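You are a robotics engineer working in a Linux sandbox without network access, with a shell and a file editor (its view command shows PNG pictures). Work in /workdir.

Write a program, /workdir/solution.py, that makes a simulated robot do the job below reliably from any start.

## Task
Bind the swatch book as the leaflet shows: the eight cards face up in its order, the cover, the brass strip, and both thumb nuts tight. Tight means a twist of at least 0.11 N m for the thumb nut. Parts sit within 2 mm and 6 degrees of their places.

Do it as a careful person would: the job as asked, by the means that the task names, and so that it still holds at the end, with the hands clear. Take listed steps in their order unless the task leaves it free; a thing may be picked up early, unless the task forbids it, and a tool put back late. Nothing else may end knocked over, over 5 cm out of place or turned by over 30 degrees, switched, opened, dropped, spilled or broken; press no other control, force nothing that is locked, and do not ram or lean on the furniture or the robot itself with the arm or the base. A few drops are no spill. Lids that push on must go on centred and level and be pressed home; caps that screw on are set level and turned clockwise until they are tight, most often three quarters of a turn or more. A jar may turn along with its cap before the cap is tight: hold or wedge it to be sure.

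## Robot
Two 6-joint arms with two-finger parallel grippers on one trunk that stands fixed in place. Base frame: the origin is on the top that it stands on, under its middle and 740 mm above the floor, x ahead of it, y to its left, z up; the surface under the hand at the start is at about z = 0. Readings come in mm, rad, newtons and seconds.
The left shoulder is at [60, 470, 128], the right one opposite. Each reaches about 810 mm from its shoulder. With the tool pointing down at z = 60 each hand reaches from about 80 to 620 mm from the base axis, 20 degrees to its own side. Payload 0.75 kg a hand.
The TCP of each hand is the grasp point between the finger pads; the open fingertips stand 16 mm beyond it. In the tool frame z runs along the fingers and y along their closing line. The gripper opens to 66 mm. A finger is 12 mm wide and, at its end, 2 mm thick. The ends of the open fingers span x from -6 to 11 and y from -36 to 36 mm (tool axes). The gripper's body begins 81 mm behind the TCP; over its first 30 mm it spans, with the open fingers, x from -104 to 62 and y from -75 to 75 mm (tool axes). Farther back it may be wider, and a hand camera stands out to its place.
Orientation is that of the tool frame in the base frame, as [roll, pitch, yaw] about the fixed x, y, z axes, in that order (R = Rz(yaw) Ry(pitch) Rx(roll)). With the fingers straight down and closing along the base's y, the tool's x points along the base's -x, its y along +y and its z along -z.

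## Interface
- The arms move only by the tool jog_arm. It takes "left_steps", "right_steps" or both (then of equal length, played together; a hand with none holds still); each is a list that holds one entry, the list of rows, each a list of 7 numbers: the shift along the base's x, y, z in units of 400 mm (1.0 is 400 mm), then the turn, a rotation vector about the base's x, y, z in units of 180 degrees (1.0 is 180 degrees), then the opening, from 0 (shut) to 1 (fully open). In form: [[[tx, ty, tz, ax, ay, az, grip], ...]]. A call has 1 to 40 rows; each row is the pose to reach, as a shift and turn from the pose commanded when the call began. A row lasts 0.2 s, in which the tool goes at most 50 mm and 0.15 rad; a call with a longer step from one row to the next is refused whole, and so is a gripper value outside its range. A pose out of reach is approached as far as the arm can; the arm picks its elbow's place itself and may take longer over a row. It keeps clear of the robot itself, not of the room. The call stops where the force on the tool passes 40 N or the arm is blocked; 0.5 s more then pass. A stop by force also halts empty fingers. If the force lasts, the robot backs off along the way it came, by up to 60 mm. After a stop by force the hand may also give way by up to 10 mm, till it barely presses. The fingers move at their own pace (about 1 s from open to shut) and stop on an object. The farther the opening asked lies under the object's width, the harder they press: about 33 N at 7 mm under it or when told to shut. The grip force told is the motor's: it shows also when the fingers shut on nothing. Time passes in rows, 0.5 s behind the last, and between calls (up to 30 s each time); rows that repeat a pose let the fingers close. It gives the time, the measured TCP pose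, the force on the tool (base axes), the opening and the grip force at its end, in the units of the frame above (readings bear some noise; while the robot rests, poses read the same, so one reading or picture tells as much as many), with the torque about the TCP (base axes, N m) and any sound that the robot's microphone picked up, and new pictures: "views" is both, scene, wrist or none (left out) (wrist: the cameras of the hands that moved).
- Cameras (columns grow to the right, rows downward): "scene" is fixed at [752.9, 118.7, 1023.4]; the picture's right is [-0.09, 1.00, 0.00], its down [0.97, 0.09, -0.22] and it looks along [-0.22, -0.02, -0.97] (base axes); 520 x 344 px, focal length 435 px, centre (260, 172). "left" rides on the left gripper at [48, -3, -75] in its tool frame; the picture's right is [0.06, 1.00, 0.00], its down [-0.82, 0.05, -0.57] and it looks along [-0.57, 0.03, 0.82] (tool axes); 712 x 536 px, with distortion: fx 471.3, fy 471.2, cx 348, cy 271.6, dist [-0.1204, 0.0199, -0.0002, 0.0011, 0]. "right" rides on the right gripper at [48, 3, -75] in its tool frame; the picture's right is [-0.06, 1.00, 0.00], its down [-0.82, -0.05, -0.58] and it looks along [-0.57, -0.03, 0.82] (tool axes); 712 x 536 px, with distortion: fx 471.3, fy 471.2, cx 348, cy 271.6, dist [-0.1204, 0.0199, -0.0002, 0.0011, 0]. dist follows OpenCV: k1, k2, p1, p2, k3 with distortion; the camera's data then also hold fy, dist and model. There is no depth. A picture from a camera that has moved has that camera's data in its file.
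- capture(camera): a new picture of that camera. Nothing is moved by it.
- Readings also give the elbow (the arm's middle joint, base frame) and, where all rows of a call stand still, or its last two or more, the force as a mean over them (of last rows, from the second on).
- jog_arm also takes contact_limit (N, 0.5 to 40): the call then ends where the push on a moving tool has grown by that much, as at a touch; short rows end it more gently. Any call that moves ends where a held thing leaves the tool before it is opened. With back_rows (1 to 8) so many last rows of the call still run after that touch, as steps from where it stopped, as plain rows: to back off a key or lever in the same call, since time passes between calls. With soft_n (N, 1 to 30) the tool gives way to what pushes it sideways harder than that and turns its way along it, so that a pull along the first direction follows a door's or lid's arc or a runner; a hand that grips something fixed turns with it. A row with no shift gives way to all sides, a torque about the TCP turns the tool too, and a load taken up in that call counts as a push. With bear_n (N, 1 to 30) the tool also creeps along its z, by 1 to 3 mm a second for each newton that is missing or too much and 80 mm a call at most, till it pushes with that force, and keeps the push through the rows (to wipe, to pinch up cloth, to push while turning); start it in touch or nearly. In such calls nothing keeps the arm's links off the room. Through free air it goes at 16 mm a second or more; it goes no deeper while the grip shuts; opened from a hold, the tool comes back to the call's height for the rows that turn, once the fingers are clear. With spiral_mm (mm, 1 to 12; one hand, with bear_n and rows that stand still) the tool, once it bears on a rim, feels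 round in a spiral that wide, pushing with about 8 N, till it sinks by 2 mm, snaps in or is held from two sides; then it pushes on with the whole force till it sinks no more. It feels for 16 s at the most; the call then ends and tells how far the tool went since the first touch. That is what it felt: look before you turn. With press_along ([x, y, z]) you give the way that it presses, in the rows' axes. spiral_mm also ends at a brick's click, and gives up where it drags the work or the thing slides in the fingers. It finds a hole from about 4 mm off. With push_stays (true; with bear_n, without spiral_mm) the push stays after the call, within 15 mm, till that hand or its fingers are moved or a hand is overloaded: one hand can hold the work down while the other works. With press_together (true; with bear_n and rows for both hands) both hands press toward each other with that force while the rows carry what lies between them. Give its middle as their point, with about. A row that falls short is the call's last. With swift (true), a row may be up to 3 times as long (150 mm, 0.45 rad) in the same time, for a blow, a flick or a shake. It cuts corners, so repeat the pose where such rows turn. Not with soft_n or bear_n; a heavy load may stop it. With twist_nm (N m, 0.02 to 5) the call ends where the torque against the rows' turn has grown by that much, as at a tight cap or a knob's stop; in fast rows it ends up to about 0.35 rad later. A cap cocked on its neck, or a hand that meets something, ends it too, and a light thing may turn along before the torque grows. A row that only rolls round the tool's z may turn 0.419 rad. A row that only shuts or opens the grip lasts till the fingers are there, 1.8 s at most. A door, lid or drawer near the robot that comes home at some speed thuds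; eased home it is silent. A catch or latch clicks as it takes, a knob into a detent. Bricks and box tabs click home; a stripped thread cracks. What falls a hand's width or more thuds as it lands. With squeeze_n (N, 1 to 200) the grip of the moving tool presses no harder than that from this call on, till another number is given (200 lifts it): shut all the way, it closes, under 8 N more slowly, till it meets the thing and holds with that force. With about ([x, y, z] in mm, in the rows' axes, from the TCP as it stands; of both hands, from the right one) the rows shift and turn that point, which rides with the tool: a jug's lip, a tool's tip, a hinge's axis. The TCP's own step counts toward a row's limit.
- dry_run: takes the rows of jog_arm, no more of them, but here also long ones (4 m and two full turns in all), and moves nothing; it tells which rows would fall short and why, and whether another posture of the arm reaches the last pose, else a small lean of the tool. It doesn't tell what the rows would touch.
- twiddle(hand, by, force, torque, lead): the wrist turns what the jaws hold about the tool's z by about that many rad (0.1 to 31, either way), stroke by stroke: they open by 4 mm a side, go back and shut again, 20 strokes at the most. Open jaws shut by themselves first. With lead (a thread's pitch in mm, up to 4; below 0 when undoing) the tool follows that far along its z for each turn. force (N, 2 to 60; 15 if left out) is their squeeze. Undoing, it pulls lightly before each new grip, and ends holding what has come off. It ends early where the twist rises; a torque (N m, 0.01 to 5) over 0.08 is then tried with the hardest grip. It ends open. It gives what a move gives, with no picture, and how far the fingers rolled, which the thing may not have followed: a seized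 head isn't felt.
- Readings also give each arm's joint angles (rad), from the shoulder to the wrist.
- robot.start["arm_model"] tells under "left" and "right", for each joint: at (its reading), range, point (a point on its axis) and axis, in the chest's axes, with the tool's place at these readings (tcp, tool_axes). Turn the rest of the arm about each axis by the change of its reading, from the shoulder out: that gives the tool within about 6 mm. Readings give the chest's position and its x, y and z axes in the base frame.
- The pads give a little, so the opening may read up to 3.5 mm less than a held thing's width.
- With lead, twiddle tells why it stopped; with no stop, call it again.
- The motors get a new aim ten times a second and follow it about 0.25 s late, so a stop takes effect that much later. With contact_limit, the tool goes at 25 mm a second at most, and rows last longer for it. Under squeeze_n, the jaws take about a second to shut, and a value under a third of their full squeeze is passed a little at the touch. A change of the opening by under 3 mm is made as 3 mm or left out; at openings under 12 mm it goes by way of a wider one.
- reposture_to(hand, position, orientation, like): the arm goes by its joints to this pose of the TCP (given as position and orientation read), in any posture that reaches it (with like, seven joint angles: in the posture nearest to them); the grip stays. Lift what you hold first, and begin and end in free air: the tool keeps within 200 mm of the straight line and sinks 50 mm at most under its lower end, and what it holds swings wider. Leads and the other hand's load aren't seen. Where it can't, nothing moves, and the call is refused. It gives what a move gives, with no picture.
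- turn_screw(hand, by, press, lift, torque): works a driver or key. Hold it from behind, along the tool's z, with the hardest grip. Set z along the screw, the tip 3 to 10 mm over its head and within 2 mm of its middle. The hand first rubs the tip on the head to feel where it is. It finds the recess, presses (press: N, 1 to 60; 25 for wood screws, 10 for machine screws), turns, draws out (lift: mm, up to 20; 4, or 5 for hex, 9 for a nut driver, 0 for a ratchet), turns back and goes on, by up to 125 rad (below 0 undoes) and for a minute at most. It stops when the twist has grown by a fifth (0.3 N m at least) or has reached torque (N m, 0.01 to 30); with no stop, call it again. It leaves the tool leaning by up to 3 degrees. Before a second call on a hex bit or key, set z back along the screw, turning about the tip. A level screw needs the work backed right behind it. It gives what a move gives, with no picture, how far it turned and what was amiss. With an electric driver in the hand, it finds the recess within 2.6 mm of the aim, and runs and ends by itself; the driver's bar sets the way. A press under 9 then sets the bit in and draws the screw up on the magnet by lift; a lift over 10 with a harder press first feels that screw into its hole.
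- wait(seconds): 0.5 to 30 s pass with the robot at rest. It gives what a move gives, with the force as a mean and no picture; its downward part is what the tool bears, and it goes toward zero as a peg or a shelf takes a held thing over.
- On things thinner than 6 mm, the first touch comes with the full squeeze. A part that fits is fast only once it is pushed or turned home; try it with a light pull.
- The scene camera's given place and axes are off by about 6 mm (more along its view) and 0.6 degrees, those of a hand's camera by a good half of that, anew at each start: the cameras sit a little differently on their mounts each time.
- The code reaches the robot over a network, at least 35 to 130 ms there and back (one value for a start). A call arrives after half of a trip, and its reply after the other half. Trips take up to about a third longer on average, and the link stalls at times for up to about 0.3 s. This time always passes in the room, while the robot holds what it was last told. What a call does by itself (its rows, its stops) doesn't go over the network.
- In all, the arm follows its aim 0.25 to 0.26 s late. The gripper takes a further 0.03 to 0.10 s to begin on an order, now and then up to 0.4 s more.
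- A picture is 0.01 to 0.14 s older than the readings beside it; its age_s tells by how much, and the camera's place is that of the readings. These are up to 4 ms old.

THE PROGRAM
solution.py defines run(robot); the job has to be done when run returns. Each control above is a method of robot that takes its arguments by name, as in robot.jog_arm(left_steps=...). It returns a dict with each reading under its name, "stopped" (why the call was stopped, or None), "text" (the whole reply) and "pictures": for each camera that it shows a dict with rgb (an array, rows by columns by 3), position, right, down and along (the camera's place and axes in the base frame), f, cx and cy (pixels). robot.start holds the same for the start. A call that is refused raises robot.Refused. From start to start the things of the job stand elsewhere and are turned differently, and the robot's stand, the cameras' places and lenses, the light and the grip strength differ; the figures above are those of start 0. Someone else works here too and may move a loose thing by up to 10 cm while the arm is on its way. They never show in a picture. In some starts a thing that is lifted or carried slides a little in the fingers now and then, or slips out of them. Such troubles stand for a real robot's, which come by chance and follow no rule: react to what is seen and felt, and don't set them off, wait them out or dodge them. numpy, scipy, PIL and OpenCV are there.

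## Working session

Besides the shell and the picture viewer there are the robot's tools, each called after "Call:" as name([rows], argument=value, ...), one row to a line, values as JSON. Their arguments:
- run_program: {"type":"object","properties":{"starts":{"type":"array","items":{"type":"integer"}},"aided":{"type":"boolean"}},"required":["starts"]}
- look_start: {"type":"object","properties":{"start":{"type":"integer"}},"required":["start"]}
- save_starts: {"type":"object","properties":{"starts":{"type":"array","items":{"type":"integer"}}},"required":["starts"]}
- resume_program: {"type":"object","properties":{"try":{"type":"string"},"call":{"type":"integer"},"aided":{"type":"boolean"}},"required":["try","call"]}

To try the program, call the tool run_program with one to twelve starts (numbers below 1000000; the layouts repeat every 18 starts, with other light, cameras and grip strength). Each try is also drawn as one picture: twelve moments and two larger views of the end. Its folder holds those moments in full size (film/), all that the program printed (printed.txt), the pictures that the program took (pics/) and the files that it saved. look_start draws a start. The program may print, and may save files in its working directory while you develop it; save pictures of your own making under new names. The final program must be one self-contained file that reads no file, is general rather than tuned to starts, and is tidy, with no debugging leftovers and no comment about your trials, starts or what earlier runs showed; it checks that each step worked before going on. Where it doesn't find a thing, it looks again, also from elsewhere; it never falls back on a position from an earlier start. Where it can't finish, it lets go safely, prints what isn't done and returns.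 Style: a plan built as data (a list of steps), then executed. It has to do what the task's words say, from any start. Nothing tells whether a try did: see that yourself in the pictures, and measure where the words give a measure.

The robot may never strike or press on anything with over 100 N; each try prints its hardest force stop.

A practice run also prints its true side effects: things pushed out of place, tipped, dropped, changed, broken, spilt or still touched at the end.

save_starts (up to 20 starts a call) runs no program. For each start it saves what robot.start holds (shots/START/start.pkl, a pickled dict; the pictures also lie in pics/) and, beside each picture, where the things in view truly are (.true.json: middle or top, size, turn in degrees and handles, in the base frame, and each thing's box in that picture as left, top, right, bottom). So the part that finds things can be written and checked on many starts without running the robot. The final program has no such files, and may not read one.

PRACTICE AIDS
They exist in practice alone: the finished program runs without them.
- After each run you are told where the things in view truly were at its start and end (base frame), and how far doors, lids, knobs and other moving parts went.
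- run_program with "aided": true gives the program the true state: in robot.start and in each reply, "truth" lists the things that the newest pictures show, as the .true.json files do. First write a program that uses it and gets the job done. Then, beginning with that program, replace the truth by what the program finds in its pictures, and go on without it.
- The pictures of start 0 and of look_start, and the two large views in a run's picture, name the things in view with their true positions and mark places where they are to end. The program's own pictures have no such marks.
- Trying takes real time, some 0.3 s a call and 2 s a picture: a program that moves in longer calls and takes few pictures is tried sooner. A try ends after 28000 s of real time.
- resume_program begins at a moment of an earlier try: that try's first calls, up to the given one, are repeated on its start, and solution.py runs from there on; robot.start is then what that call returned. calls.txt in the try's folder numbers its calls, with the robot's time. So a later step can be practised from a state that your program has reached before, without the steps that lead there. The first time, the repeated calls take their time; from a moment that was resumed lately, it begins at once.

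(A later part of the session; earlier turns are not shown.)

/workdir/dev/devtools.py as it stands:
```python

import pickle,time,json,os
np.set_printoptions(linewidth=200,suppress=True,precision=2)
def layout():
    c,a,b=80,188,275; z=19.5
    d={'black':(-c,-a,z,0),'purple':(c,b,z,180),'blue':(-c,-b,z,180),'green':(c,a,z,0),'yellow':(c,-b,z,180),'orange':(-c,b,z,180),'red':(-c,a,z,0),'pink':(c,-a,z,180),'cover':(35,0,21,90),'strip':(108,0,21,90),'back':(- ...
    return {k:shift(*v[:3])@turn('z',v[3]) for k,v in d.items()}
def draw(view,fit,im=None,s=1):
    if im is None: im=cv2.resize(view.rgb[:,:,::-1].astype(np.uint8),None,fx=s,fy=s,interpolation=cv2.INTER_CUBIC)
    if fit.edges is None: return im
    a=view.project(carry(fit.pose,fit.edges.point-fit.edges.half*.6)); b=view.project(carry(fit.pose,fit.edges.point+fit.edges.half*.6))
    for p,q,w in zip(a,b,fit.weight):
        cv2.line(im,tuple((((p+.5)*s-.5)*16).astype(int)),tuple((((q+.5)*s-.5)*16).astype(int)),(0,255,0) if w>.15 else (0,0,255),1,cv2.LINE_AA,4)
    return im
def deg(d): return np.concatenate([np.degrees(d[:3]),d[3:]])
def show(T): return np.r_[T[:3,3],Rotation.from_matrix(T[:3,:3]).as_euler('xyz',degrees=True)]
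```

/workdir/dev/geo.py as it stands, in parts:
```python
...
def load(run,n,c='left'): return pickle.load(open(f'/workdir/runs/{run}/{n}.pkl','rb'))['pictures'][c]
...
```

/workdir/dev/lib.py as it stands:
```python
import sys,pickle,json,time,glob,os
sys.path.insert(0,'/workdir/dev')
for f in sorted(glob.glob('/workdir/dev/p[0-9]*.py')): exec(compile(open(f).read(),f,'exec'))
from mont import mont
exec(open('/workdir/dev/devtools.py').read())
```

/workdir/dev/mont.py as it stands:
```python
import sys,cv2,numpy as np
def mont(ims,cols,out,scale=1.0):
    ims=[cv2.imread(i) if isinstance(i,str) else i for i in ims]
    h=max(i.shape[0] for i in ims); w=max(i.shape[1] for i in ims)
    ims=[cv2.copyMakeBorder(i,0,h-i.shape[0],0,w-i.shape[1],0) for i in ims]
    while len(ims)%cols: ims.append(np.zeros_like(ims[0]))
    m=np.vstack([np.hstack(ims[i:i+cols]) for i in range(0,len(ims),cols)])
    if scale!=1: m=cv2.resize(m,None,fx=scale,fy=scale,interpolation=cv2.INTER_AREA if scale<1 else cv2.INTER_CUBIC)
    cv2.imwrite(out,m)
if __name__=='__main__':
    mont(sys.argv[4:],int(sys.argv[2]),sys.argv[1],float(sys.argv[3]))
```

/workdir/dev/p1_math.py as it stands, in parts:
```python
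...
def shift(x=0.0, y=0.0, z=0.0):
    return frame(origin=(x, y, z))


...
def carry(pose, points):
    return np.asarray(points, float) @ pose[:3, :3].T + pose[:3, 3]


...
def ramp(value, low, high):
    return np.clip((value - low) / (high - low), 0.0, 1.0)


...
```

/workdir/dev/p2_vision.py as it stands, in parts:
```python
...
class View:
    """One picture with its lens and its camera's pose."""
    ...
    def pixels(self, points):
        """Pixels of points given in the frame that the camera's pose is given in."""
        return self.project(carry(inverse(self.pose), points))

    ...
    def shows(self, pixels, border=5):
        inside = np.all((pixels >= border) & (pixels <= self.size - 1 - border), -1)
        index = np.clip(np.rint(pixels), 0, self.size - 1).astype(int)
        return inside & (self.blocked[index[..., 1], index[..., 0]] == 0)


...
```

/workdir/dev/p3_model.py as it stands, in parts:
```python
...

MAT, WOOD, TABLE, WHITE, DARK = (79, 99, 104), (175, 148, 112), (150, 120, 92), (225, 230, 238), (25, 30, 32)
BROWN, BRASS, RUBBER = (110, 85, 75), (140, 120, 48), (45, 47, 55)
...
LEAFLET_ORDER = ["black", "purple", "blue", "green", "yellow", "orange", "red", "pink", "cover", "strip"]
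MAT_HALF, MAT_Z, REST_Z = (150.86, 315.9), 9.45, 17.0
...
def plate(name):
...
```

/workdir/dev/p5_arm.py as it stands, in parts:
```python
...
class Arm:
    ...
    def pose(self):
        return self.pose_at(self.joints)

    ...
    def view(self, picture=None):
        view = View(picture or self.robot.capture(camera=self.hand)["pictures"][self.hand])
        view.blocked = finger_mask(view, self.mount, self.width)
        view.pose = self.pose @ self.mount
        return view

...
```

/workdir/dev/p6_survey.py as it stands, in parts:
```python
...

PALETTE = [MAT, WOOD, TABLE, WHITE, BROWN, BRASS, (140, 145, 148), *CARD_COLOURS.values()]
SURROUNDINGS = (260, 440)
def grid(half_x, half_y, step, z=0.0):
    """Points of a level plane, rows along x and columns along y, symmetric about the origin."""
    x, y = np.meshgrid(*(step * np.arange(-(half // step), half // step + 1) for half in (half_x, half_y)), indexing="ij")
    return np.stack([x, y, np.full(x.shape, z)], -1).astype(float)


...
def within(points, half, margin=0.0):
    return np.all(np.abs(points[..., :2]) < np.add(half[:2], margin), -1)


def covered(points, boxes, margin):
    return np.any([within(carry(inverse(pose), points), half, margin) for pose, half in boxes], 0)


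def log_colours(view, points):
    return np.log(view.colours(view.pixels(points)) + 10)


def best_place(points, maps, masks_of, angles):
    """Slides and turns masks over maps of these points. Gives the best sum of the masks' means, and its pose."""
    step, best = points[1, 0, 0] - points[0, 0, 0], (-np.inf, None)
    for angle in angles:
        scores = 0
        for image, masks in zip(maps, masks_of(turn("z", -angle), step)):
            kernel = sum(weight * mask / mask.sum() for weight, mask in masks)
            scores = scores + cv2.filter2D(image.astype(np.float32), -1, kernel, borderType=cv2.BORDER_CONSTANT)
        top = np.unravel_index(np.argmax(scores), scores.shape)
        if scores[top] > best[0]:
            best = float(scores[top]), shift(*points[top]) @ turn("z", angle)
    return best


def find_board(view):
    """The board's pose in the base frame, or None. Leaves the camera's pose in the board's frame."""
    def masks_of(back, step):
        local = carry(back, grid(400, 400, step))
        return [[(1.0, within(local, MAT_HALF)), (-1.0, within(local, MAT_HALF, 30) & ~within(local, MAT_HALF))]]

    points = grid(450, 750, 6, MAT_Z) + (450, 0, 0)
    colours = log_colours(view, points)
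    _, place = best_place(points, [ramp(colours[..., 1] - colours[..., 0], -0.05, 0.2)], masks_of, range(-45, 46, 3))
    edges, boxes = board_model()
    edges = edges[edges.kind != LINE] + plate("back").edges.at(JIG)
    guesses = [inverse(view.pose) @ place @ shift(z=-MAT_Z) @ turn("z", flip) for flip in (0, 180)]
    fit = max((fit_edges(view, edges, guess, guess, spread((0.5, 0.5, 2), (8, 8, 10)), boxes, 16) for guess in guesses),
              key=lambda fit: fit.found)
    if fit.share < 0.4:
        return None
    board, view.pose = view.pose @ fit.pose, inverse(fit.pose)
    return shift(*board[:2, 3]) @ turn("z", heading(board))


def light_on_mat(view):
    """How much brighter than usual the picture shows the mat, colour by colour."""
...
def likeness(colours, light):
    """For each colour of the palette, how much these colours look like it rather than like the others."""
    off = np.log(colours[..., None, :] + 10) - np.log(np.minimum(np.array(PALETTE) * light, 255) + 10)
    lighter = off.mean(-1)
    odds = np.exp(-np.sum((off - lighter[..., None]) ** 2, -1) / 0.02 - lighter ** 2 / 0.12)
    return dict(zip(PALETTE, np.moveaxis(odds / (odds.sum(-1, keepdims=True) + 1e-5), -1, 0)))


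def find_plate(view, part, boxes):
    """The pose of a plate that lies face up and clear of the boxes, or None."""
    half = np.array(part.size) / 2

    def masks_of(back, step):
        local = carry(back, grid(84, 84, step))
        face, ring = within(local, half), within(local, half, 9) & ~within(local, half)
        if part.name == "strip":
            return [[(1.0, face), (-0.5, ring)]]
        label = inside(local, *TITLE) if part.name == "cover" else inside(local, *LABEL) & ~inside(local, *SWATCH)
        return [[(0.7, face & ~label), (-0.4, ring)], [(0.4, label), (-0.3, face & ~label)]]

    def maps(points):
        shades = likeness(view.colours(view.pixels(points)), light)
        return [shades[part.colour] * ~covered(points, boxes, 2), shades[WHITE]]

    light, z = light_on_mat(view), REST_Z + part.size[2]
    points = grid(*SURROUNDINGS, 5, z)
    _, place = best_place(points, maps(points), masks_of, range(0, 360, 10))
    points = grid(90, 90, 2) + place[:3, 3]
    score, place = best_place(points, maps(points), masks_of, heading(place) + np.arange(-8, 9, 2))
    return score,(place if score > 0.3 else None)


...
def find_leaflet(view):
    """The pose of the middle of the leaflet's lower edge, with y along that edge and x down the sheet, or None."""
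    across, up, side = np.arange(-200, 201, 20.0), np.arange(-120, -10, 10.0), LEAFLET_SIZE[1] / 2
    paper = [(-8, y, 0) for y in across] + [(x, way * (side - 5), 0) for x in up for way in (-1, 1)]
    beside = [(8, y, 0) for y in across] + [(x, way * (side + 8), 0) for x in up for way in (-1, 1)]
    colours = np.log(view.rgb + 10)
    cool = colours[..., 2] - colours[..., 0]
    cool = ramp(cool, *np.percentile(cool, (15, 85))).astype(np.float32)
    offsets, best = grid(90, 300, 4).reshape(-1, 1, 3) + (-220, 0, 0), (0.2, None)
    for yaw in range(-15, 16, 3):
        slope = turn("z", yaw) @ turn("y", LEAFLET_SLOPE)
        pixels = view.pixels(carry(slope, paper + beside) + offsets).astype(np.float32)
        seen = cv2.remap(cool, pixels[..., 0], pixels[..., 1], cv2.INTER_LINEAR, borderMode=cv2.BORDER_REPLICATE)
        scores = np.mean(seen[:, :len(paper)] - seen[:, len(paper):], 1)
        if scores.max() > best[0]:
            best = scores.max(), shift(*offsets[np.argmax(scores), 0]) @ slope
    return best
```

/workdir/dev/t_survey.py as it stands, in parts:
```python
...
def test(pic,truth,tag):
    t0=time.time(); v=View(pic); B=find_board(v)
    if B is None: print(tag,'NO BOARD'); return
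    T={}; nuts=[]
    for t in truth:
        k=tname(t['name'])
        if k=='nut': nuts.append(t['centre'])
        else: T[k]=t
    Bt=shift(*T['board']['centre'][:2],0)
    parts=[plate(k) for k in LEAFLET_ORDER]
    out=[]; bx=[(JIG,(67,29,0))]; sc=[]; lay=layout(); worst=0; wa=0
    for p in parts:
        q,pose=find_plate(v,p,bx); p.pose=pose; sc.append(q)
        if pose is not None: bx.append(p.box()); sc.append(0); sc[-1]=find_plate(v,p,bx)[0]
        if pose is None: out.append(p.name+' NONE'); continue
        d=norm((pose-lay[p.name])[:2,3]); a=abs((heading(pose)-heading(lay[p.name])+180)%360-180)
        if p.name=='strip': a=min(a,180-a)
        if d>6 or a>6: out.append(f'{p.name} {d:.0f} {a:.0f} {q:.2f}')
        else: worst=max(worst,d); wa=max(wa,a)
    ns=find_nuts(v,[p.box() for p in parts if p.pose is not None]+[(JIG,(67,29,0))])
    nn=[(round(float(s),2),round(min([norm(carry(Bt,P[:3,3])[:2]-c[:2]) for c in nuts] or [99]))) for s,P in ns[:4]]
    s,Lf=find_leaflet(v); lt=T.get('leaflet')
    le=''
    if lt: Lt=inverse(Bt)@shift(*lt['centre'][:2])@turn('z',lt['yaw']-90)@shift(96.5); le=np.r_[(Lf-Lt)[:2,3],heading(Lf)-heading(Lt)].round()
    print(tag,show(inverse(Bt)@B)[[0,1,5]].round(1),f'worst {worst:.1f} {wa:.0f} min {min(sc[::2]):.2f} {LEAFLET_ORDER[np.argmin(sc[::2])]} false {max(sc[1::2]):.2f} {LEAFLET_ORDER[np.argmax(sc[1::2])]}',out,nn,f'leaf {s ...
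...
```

```bash
cd /workdir/dev && python3 - <<'EOF'
s=open('p6_survey.py').read()
s=s.replace("Gives the best sum of the masks' means, and its pose.","Gives the best product of the maps' scores, and its pose.")
s=s.replace("        scores = 0\n","        scores = 1.0\n")
s=s.replace("scores = scores + cv2.filter2D(image.astype(np.float32), -1, kernel, borderType=cv2.BORDER_CONSTANT)","scores = scores * cv2.filter2D(image.astype(np.float32), -1, kernel, borderType=cv2.BORDER_CONSTANT).clip(0)")
s=s.replace("return [[(1.0, face), (-0.5, ring)]]","return [[(1.0, face), (-1.0, ring)]]")
s=s.replace("return [[(0.7, face & ~label), (-0.4, ring)], [(0.4, label), (-0.3, face & ~label)]]","return [[(1.0, face & ~label), (-0.5, ring)], [(1.0, label), (-0.7, face & ~label)]]")
s=s.replace('''        shades = likeness(view.colours(view.pixels(points)), light)
        return [shades[part.colour] * ~covered(points, boxes, 2), shades[WHITE]]
''','''        pixels = view.pixels(points)
        colours, free = view.colours(pixels), view.shows(pixels, 0) & ~covered(points, boxes, 2)
        paleness = ramp((colours / light).min(-1), min(part.colour), min(WHITE))
        return [likeness(colours, light)[part.colour] * free, ramp(paleness, 0.15, 0.6)]
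''')
s=s.replace("score > 0.3 else","score > 0.15 else")
s=s.replace('''    return best
''','''    return best
''')
s=s.replace('''            best = scores.max(), shift(*offsets[np.argmax(scores), 0]) @ slope
    return best
''','''            best = scores.max(), shift(*offsets[np.argmax(scores), 0]) @ slope
    return best


def block_out(view, points):
    cv2.fillConvexPoly(view.blocked, cv2.convexHull(view.pixels(points).astype(np.int32)), 1)
''')
s=s.replace("return [[(1.0, within(local, MAT_HALF)), (-1.0, within(local, MAT_HALF, 30) & ~within(local, MAT_HALF))]]","""mat = within(local, MAT_HALF)
        return [[(1.0, mat), (-0.5, within(local, np.add(MAT_HALF, (20, 90))) & ~mat)]]""").replace("grid(400, 400, step)","grid(440, 440, step)")
open('p6_survey.py','w').write(s)
s=open('t_survey.py').read()
s=s.replace("    s,Lf=find_leaflet(v); lt","    lt").replace("    parts=[plate(k)","    s,Lf=find_leaflet(v); block_out(v,carry(Lf,[(x,y,0) for x in (3,-300) for y in (-214,214)]))\n    parts=[plate(k)")
open('t_survey.py','w').write(s)
EOF
python3 t_survey.py $(seq 0 17)
```

```text
0 [-9.1 -2.5 -0.2] worst 2.8 0 min 0.34 black false 0.22 cover [] [(0.78, 2), (0.31, 5), (0.17, 223), (0.16, 70)] leaf 0.62 [-2.  1.  0.] 3.6s
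1 [ 9.9  2.  -0.3] worst 3.6 0 min 0.21 yellow false 0.21 cover [] [(0.67, 2), (0.51, 3), (0.19, 103), (0.16, 234)] leaf 0.40 [1. 0. 0.] 3.7s
2 [-11.2   0.9   0.1] worst 2.0 0 min 0.39 black false 0.30 cover [] [(0.79, 0), (0.45, 4), (0.16, 219), (0.15, 188)] leaf 0.65 [1. 0. 2.] 3.9s
3 [6.3 8.4 0.2] worst 2.8 0 min 0.27 yellow false 0.26 cover [] [(0.82, 0), (0.81, 0), (0.16, 124), (0.16, 85)] leaf 0.57 [-0.  2.  0.] 3.7s
4 [ 2.8  7.3 -0.1] worst 2.0 2 min 0.33 black false 0.25 cover [] [(0.46, 3), (0.44, 1), (0.18, 76), (0.17, 103)] leaf 0.69 [ 1.  0. -1.] 3.7s
5 [5.  6.7 0. ] worst 2.0 0 min 0.26 orange false 0.24 cover [] [(0.78, 0), (0.6, 1), (0.2, 101), (0.17, 148)] leaf 0.53 [-2. -1. -1.] 3.8s
6 [-5.5 -3.8 -0.3] worst 2.8 2 min 0.26 black false 0.26 black ['black 154 46 0.26'] [(0.4, 3), (0.17, 2), (0.15, 154)] leaf 0.39 [-4.  4.  1.] 3.7s
7 [13.1 -9.5 -0.4] worst 2.0 2 min 0.18 yellow false 0.27 cover [] [(0.54, 1), (0.36, 4), (0.17, 102), (0.15, 180)] leaf 0.45 [-1.  1.  1.] 3.7s
8 [1.3 7.6 0.2] worst 2.8 0 min 0.34 black false 0.30 cover [] [(0.82, 2), (0.76, 1), (0.19, 91), (0.17, 187)] leaf 0.74 [-3. -2. -1.] 3.6s
9 [ 1.6 -2.  -0.8] worst 3.0 2 min 0.23 black false 0.26 cover ['black 128 162 0.23'] [(0.82, 1), (0.44, 2), (0.17, 128)] leaf 0.46 [-1.  2.  0.] 3.6s
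10 [  2.9 -11.9   0. ] worst 2.0 2 min 0.39 black false 0.25 cover [] [(0.79, 1), (0.75, 0), (0.18, 274), (0.17, 89)] leaf 0.72 [-2. -2.  0.] 3.6s
11 [12.6 -1.  -0.4] worst 2.0 0 min 0.26 black false 0.30 cover [] [(0.55, 2), (0.53, 4), (0.19, 206), (0.17, 212)] leaf 0.75 [0. 0. 0.] 3.6s
12 [  8.2 -12.4   0.4] worst 2.0 0 min 0.34 black false 0.27 cover [] [(0.78, 1), (0.41, 5), (0.18, 146)] leaf 0.69 [-1. -1.  0.] 3.7s
13 [-2.9  4.3 -0.5] worst 2.0 2 min 0.34 black false 0.28 cover [] [(0.77, 2), (0.73, 1), (0.2, 214), (0.17, 184)] leaf 0.65 [-3. -3. -1.] 3.7s
14 [-3.4 -6.8 -0. ] worst 3.0 2 min 0.21 black false 0.28 cover ['black 104 158 0.21'] [(0.71, 1), (0.4, 3), (0.19, 156), (0.17, 136)] leaf 0.51 [-0.  1.  1.] 3.8s
15 [ 3.9 -2.6 -0.5] worst 4.5 2 min 0.21 black false 0.25 strip ['black 19 2 0.21'] [(0.83, 0), (0.58, 7), (0.22, 270), (0.2, 287)] leaf 0.51 [-4. -2. -2.] 3.9s
16 [-0.1  9.6 -0.2] worst 4.1 2 min 0.18 black false 0.19 black ['black 18 2 0.18'] [(0.7, 1), (0.64, 1), (0.21, 170), (0.17, 196)] leaf 0.39 [-10.   4.   0.] 3.7s
17 [ 10.2 -22.2   0.5] worst 2.8 2 min 0.32 black false 0.21 cover [] [(0.78, 1), (0.44, 1), (0.17, 58), (0.17, 75)] leaf 0.47 [-1.  1.  1.] 3.7s
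```

```bash
cd /workdir/dev && cat > /tmp/a.py <<'EOF'
exec(open('/workdir/dev/lib.py').read())
lay=layout(); D={}
for i in range(18):
    st=pickle.load(open(f'../shots/{i}/start.pkl','rb')); v=View(st['pictures']['scene']); find_board(v); L=light_on_mat(v)
    for k in LEAFLET_ORDER:
        D.setdefault(k,[]).append(np.median(v.colours(v.pixels(carry(lay[k],grid(30,4,3)+(0,16 if k!='strip' else 0,0)))).reshape(-1,3),0)/L)
        if k!='strip': D.setdefault(k+'L',[]).append(np.mean(v.colours(v.pixels(carry(lay[k],grid(35,8,3)+(-18 if k!='cover' else 0,-8,0)))).reshape(-1,3),0)/L)
    D.setdefault('table',[]).append(np.median(v.colours(v.pixels(grid(100,30,5)+(0,370,0))).reshape(-1,3),0)/L)
    D.setdefault('light',[]).append(L*100)
for k,x in D.items(): print(k,np.median(x,0).round(),np.min(x,0).round(),np.max(x,0).round())
EOF
python3 /tmp/a.py
```

```text
black [60. 67. 77.] [48. 54. 62.] [75. 84. 96.]
blackL [200. 203. 205.] [146. 149. 155.] [227. 237. 247.]
purple [118.  79. 207.] [106.  71. 188.] [139.  93. 234.]
purpleL [211. 206. 234.] [193. 189. 207.] [241. 241. 277.]
blue [ 71. 109. 245.] [ 56.  91. 211.] [ 87. 127. 288.]
blueL [216. 225. 237.] [189. 202. 210.] [246. 260. 289.]
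green [ 55. 164. 100.] [ 49. 150.  92.] [ 65. 185. 117.]
greenL [197. 227. 213.] [183. 208. 198.] [221. 258. 251.]
yellow [253. 233.  67.] [220. 210.  61.] [279. 255.  90.]
yellowL [257. 255. 215.] [221. 219. 189.] [286. 287. 252.]
orange [249. 153.  71.] [219. 124.  54.] [278. 168.  93.]
orangeL [249. 231. 213.] [220. 209. 190.] [283. 262. 250.]
red [214.  72.  76.] [179.  56.  57.] [245.  79.  81.]
redL [232. 199. 203.] [195. 171. 178.] [275. 244. 242.]
pink [250. 153. 214.] [220. 141. 195.] [275. 175. 239.]
pinkL [252. 234. 242.] [218. 208. 211.] [277. 260. 284.]
cover [116.  94.  83.] [104.  83.  69.] [129. 115. 112.]
coverL [226. 222. 215.] [207. 204. 201.] [239. 242. 232.]
strip [139. 117.  47.] [90. 73. 27.] [170. 145.  57.]
table [143. 116.  93.] [129. 104.  80.] [161. 131. 105.]
light [91. 96. 99.] [73. 79. 81.] [114. 113. 115.]
```

```bash
cd /workdir/dev && python3 - <<'EOF'
s=open('p3_model.py').read()
i=s.index('MAT, WOOD'); j=s.index('LEAFLET_ORDER')
s=s[:i]+'''MAT, WOOD, TABLE, WHITE, DARK = (79, 99, 104), (180, 152, 115), (143, 116, 93), (240, 242, 248), (25, 30, 32)
BROWN, BRASS, RUBBER = (116, 94, 83), (139, 117, 47), (45, 47, 55)
CARD_COLOURS = {"black": (56, 63, 73), "purple": (118, 79, 207), "blue": (68, 106, 242), "green": (55, 164, 100),
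                "yellow": (252, 233, 70), "orange": (249, 153, 72), "red": (214, 72, 76), "pink": (250, 153, 214)}
'''+s[j:]
open('p3_model.py','w').write(s)
EOF
python3 t_survey.py $(seq 0 17)
cat > /tmp/a.py <<'EOF'
exec(open('/workdir/dev/lib.py').read())
ims=[]
for i in (1,6,7,16):
    st=pickle.load(open(f'../shots/{i}/start.pkl','rb')); v=View(st['pictures']['scene']); find_board(v); L=light_on_mat(v)
    c=v.colours(v.pixels(grid(200,380,2,19.5))); lk=likeness(c,L); ims.append(c.astype(np.uint8)[:,:,::-1])
    ims.append((sum(x[...,None]*np.array(k) for k,x in lk.items())).astype(np.uint8)[:,:,::-1])
mont(ims,4,'/tmp/m.png')
EOF
python3 /tmp/a.py
```

```text
0 [-9.  -2.5 -0.2] worst 2.8 0 min 0.39 black false 0.18 cover [] [(0.78, 1), (0.31, 5), (0.17, 223), (0.16, 70)] leaf 0.62 [-2.  1.  0.] 3.5s
1 [ 9.9  2.  -0.3] worst 2.8 0 min 0.27 yellow false 0.20 black [] [(0.67, 2), (0.51, 3), (0.19, 103), (0.16, 234)] leaf 0.40 [1. 0. 0.] 3.6s
2 [-11.3   0.9   0.1] worst 2.0 0 min 0.42 black false 0.25 cover [] [(0.79, 0), (0.45, 4), (0.16, 219), (0.15, 188)] leaf 0.65 [1. 0. 2.] 3.8s
3 [6.3 8.4 0.2] worst 2.8 0 min 0.32 yellow false 0.21 cover [] [(0.82, 0), (0.81, 0), (0.16, 124), (0.16, 83)] leaf 0.57 [-0.  2.  0.] 3.8s
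4 [ 2.9  7.4 -0.1] worst 2.0 0 min 0.34 black false 0.21 cover [] [(0.46, 3), (0.44, 1), (0.18, 76), (0.17, 103)] leaf 0.69 [ 1.  0. -1.] 3.7s
5 [5.1 6.7 0. ] worst 2.0 0 min 0.33 orange false 0.19 cover [] [(0.78, 0), (0.6, 1), (0.19, 101), (0.17, 148)] leaf 0.53 [-2. -1. -1.] 3.8s
6 [-5.4 -3.8 -0.3] worst 2.8 2 min 0.33 black false 0.23 black [] [(0.4, 2), (0.17, 2), (0.15, 154)] leaf 0.39 [-4.  4.  1.] 3.8s
7 [13.1 -9.5 -0.4] worst 2.0 0 min 0.21 yellow false 0.25 cover [] [(0.54, 1), (0.36, 4), (0.17, 102), (0.15, 180)] leaf 0.45 [-1.  1.  1.] 3.9s
8 [-0.   7.7  0.3] worst 2.8 2 min 0.33 black false 0.22 cover [] [(0.82, 2), (0.76, 0), (0.19, 91), (0.17, 185)] leaf 0.74 [ 1. -2. -1.] 3.7s
9 [ 1.6 -2.  -0.9] worst 3.0 2 min 0.27 black false 0.19 cover [] [(0.82, 1), (0.44, 2), (0.17, 128)] leaf 0.46 [-1.  2.  0.] 3.6s
10 [  3. -12.  -0.] worst 1.0 2 min 0.40 black false 0.22 cover [] [(0.79, 1), (0.75, 0), (0.18, 274), (0.17, 89)] leaf 0.72 [-2. -2.  0.] 3.5s
11 [12.6 -1.  -0.4] worst 2.0 0 min 0.32 black false 0.25 cover [] [(0.55, 2), (0.53, 4), (0.19, 206), (0.17, 212)] leaf 0.75 [0. 0. 0.] 3.4s
12 [  7.6 -12.6   0.5] worst 2.0 0 min 0.37 black false 0.22 cover [] [(0.78, 1), (0.4, 5), (0.18, 146)] leaf 0.70 [-1. -1.  0.] 3.4s
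13 [-2.9  4.2 -0.5] worst 2.0 2 min 0.37 black false 0.23 cover [] [(0.77, 2), (0.74, 1), (0.2, 214), (0.17, 184)] leaf 0.65 [-3. -3. -1.] 3.4s
14 [-3.4 -6.8 -0. ] worst 2.8 2 min 0.18 black false 0.24 cover [] [(0.7, 1), (0.4, 3), (0.19, 156), (0.17, 136)] leaf 0.51 [-0.  1.  1.] 3.4s
15 [ 3.9 -2.6 -0.5] worst 4.5 2 min 0.26 black false 0.26 strip [] [(0.83, 0), (0.57, 7), (0.21, 270), (0.19, 131)] leaf 0.51 [-4. -2. -2.] 3.5s
16 [-0.2  9.7 -0.2] worst 4.0 2 min 0.22 black false 0.18 black ['black 28 2 0.22'] [(0.7, 1), (0.64, 1), (0.21, 170), (0.17, 53)] leaf 0.39 [-10.   4.   0.] 3.4s
17 [ 10.2 -22.2   0.5] worst 2.8 2 min 0.37 black false 0.17 cover [] [(0.78, 1), (0.44, 1), (0.17, 58), (0.17, 75)] leaf 0.47 [-1.  1.  1.] 3.4s
```

View /tmp/m.png

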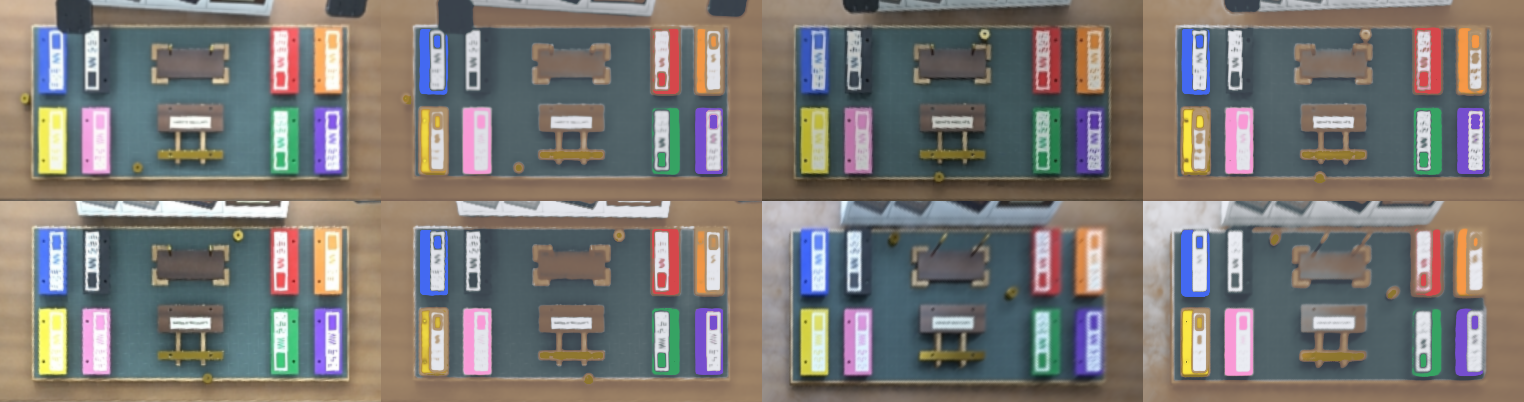

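```bash
cd /workdir/dev && python3 - <<'EOF'
s=open('p6_survey.py').read()
s=s.replace("WHITE, BROWN, BRASS, (140, 145, 148),","WHITE, BROWN,")
s=s.replace('''    off = np.log(colours[..., None, :] + 10) - np.log(np.minimum(np.array(PALETTE) * light, 255) + 10)
    lighter = off.mean(-1)
    odds = np.exp(-np.sum((off - lighter[..., None]) ** 2, -1) / 0.02 - lighter ** 2 / 0.12)
''','''    seen = np.log(colours[..., None, :] / light + 10)
    known = np.log(np.minimum(PALETTE, 255 / light) + 10)
    lighter = seen.mean(-1) - known.mean(-1)
    seen, known = seen - seen.mean(-1, keepdims=True), known - known.mean(-1, keepdims=True)
    strength = np.clip(np.sum(seen * known, -1) / (np.sum(known ** 2, -1) + 1e-6), 0.75, 1.3)
    odds = np.exp(-np.sum((seen - strength[..., None] * known) ** 2, -1) / 0.008 - lighter ** 2 / 0.08)
''').replace("+ 1e-5), -1, 0)))","+ 1e-7), -1, 0)))")
s=s.replace("[(1.0, label), (-0.7, face & ~label)]]","[(1.0, label), (-0.5, face & ~label), (-0.5, ring)]]")
s=s.replace("return [[(1.0, face & ~label), (-0.5, ring)], ","return [[(1.0, face & ~label), (-0.3, ring)], ")
s=s.replace('''        paleness = ramp''','''        if part.name == "strip":
            return [ramp(yellowness(colours / light), 0.45, 0.75) * free]
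        paleness = ramp''')
s=s.replace('''def best_place(''','''def yellowness(colours):
    return np.log(colours + 10) @ (0.5, 0.5, -1.0)


def best_place(''')
s=s.replace('''    colours = log_colours(view, points)
    yellow = cv2.GaussianBlur((colours[..., 0] + colours[..., 1]) / 2 - colours[..., 2], (0, 0), 4 / step)''','''    yellow = cv2.GaussianBlur(yellowness(view.colours(view.pixels(points))), (0, 0), 4 / step)''')
s=s.replace('''def log_colours(view, points):
    return np.log(view.colours(view.pixels(points)) + 10)


''','').replace("colours = log_colours(view, points)","colours = np.log(view.colours(view.pixels(points)) + 10)")
s=s.replace("ramp(paleness, 0.15, 0.6)]","ramp(paleness, 0.15, 0.7)]")
open('p6_survey.py','w').write(s)
EOF
python3 t_survey.py $(seq 0 17) | cut -c1-150
```

```text
0 [-9.  -2.5 -0.2] worst 2.8 0 min 0.51 black false 0.18 cover [] [(0.78, 1), (0.31, 5), (0.17, 223), (0.16, 70)] leaf 0.62 [-2.  1.  0.] 3.6s
1 [ 9.9  2.  -0.3] worst 2.8 2 min 0.41 black false 0.20 black [] [(0.67, 2), (0.51, 3), (0.19, 103), (0.16, 234)] leaf 0.40 [1. 0. 0.] 3.6s
2 [-11.3   0.9   0.1] worst 2.0 0 min 0.54 black false 0.28 cover [] [(0.79, 0), (0.45, 4), (0.16, 219), (0.15, 188)] leaf 0.65 [1. 0. 2.] 3.6s
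3 [6.3 8.4 0.2] worst 2.8 0 min 0.49 orange false 0.19 cover [] [(0.82, 0), (0.81, 0), (0.16, 124), (0.16, 83)] leaf 0.57 [-0.  2.  0.] 3.5s
4 [ 2.9  7.4 -0.1] worst 2.0 0 min 0.47 black false 0.24 cover [] [(0.46, 3), (0.44, 1), (0.18, 76), (0.17, 103)] leaf 0.69 [ 1.  0. -1.] 3.5s
5 [5.1 6.7 0. ] worst 2.0 0 min 0.44 orange false 0.16 black [] [(0.78, 0), (0.6, 1), (0.19, 101), (0.17, 148)] leaf 0.53 [-2. -1. -1.] 3.6s
6 [-5.4 -3.8 -0.3] worst 2.8 0 min 0.43 black false 0.24 cover [] [(0.4, 2), (0.17, 2), (0.15, 154)] leaf 0.39 [-4.  4.  1.] 3.6s
7 [13.1 -9.5 -0.4] worst 2.0 0 min 0.44 orange false 0.24 cover [] [(0.54, 1), (0.36, 4), (0.17, 102), (0.15, 180)] leaf 0.45 [-1.  1.  1.] 3.6s
8 [-0.   7.7  0.3] worst 2.8 2 min 0.46 black false 0.24 cover [] [(0.82, 2), (0.76, 0), (0.19, 91), (0.17, 185)] leaf 0.74 [ 1. -2. -1.] 3.7s
9 [ 1.6 -2.  -0.9] worst 3.0 2 min 0.34 black false 0.20 black [] [(0.82, 1), (0.44, 2), (0.17, 128)] leaf 0.46 [-1.  2.  0.] 3.7s
10 [  3. -12.  -0.] worst 1.0 2 min 0.55 black false 0.24 cover [] [(0.79, 1), (0.75, 0), (0.18, 274), (0.17, 89)] leaf 0.72 [-2. -2.  0.] 3.7s
11 [12.6 -1.  -0.4] worst 2.0 0 min 0.42 black false 0.28 cover [] [(0.55, 2), (0.53, 4), (0.19, 206), (0.17, 212)] leaf 0.75 [0. 0. 0.] 3.6s
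12 [  7.6 -12.6   0.5] worst 2.0 0 min 0.49 black false 0.27 cover [] [(0.78, 1), (0.4, 5), (0.18, 146)] leaf 0.70 [-1. -1.  0.] 3.4s
13 [-2.9  4.2 -0.5] worst 2.0 2 min 0.50 black false 0.24 cover [] [(0.77, 2), (0.74, 1), (0.2, 214), (0.17, 184)] leaf 0.65 [-3. -3. -1.] 3.4s
14 [-3.4 -6.8 -0. ] worst 2.0 0 min 0.23 black false 0.25 cover [] [(0.7, 1), (0.4, 3), (0.19, 156), (0.17, 136)] leaf 0.51 [-0.  1.  1.] 3.5s
15 [ 3.9 -2.6 -0.5] worst 4.5 2 min 0.39 black false 0.25 strip [] [(0.83, 0), (0.57, 7), (0.21, 270), (0.19, 131)] leaf 0.51 [-4. -2. -2.] 3.5s
16 [-0.2  9.7 -0.2] worst 5.0 2 min 0.30 black false 0.20 black [] [(0.7, 1), (0.64, 1), (0.21, 170), (0.2, 195)] leaf 0.39 [-10.   4.   0.] 3.4s
17 [ 10.2 -22.2   0.5] worst 2.8 0 min 0.48 black false 0.17 cover [] [(0.78, 1), (0.44, 1), (0.17, 58), (0.17, 75)] leaf 0.47 [-1.  1.  1.] 3.4s
```

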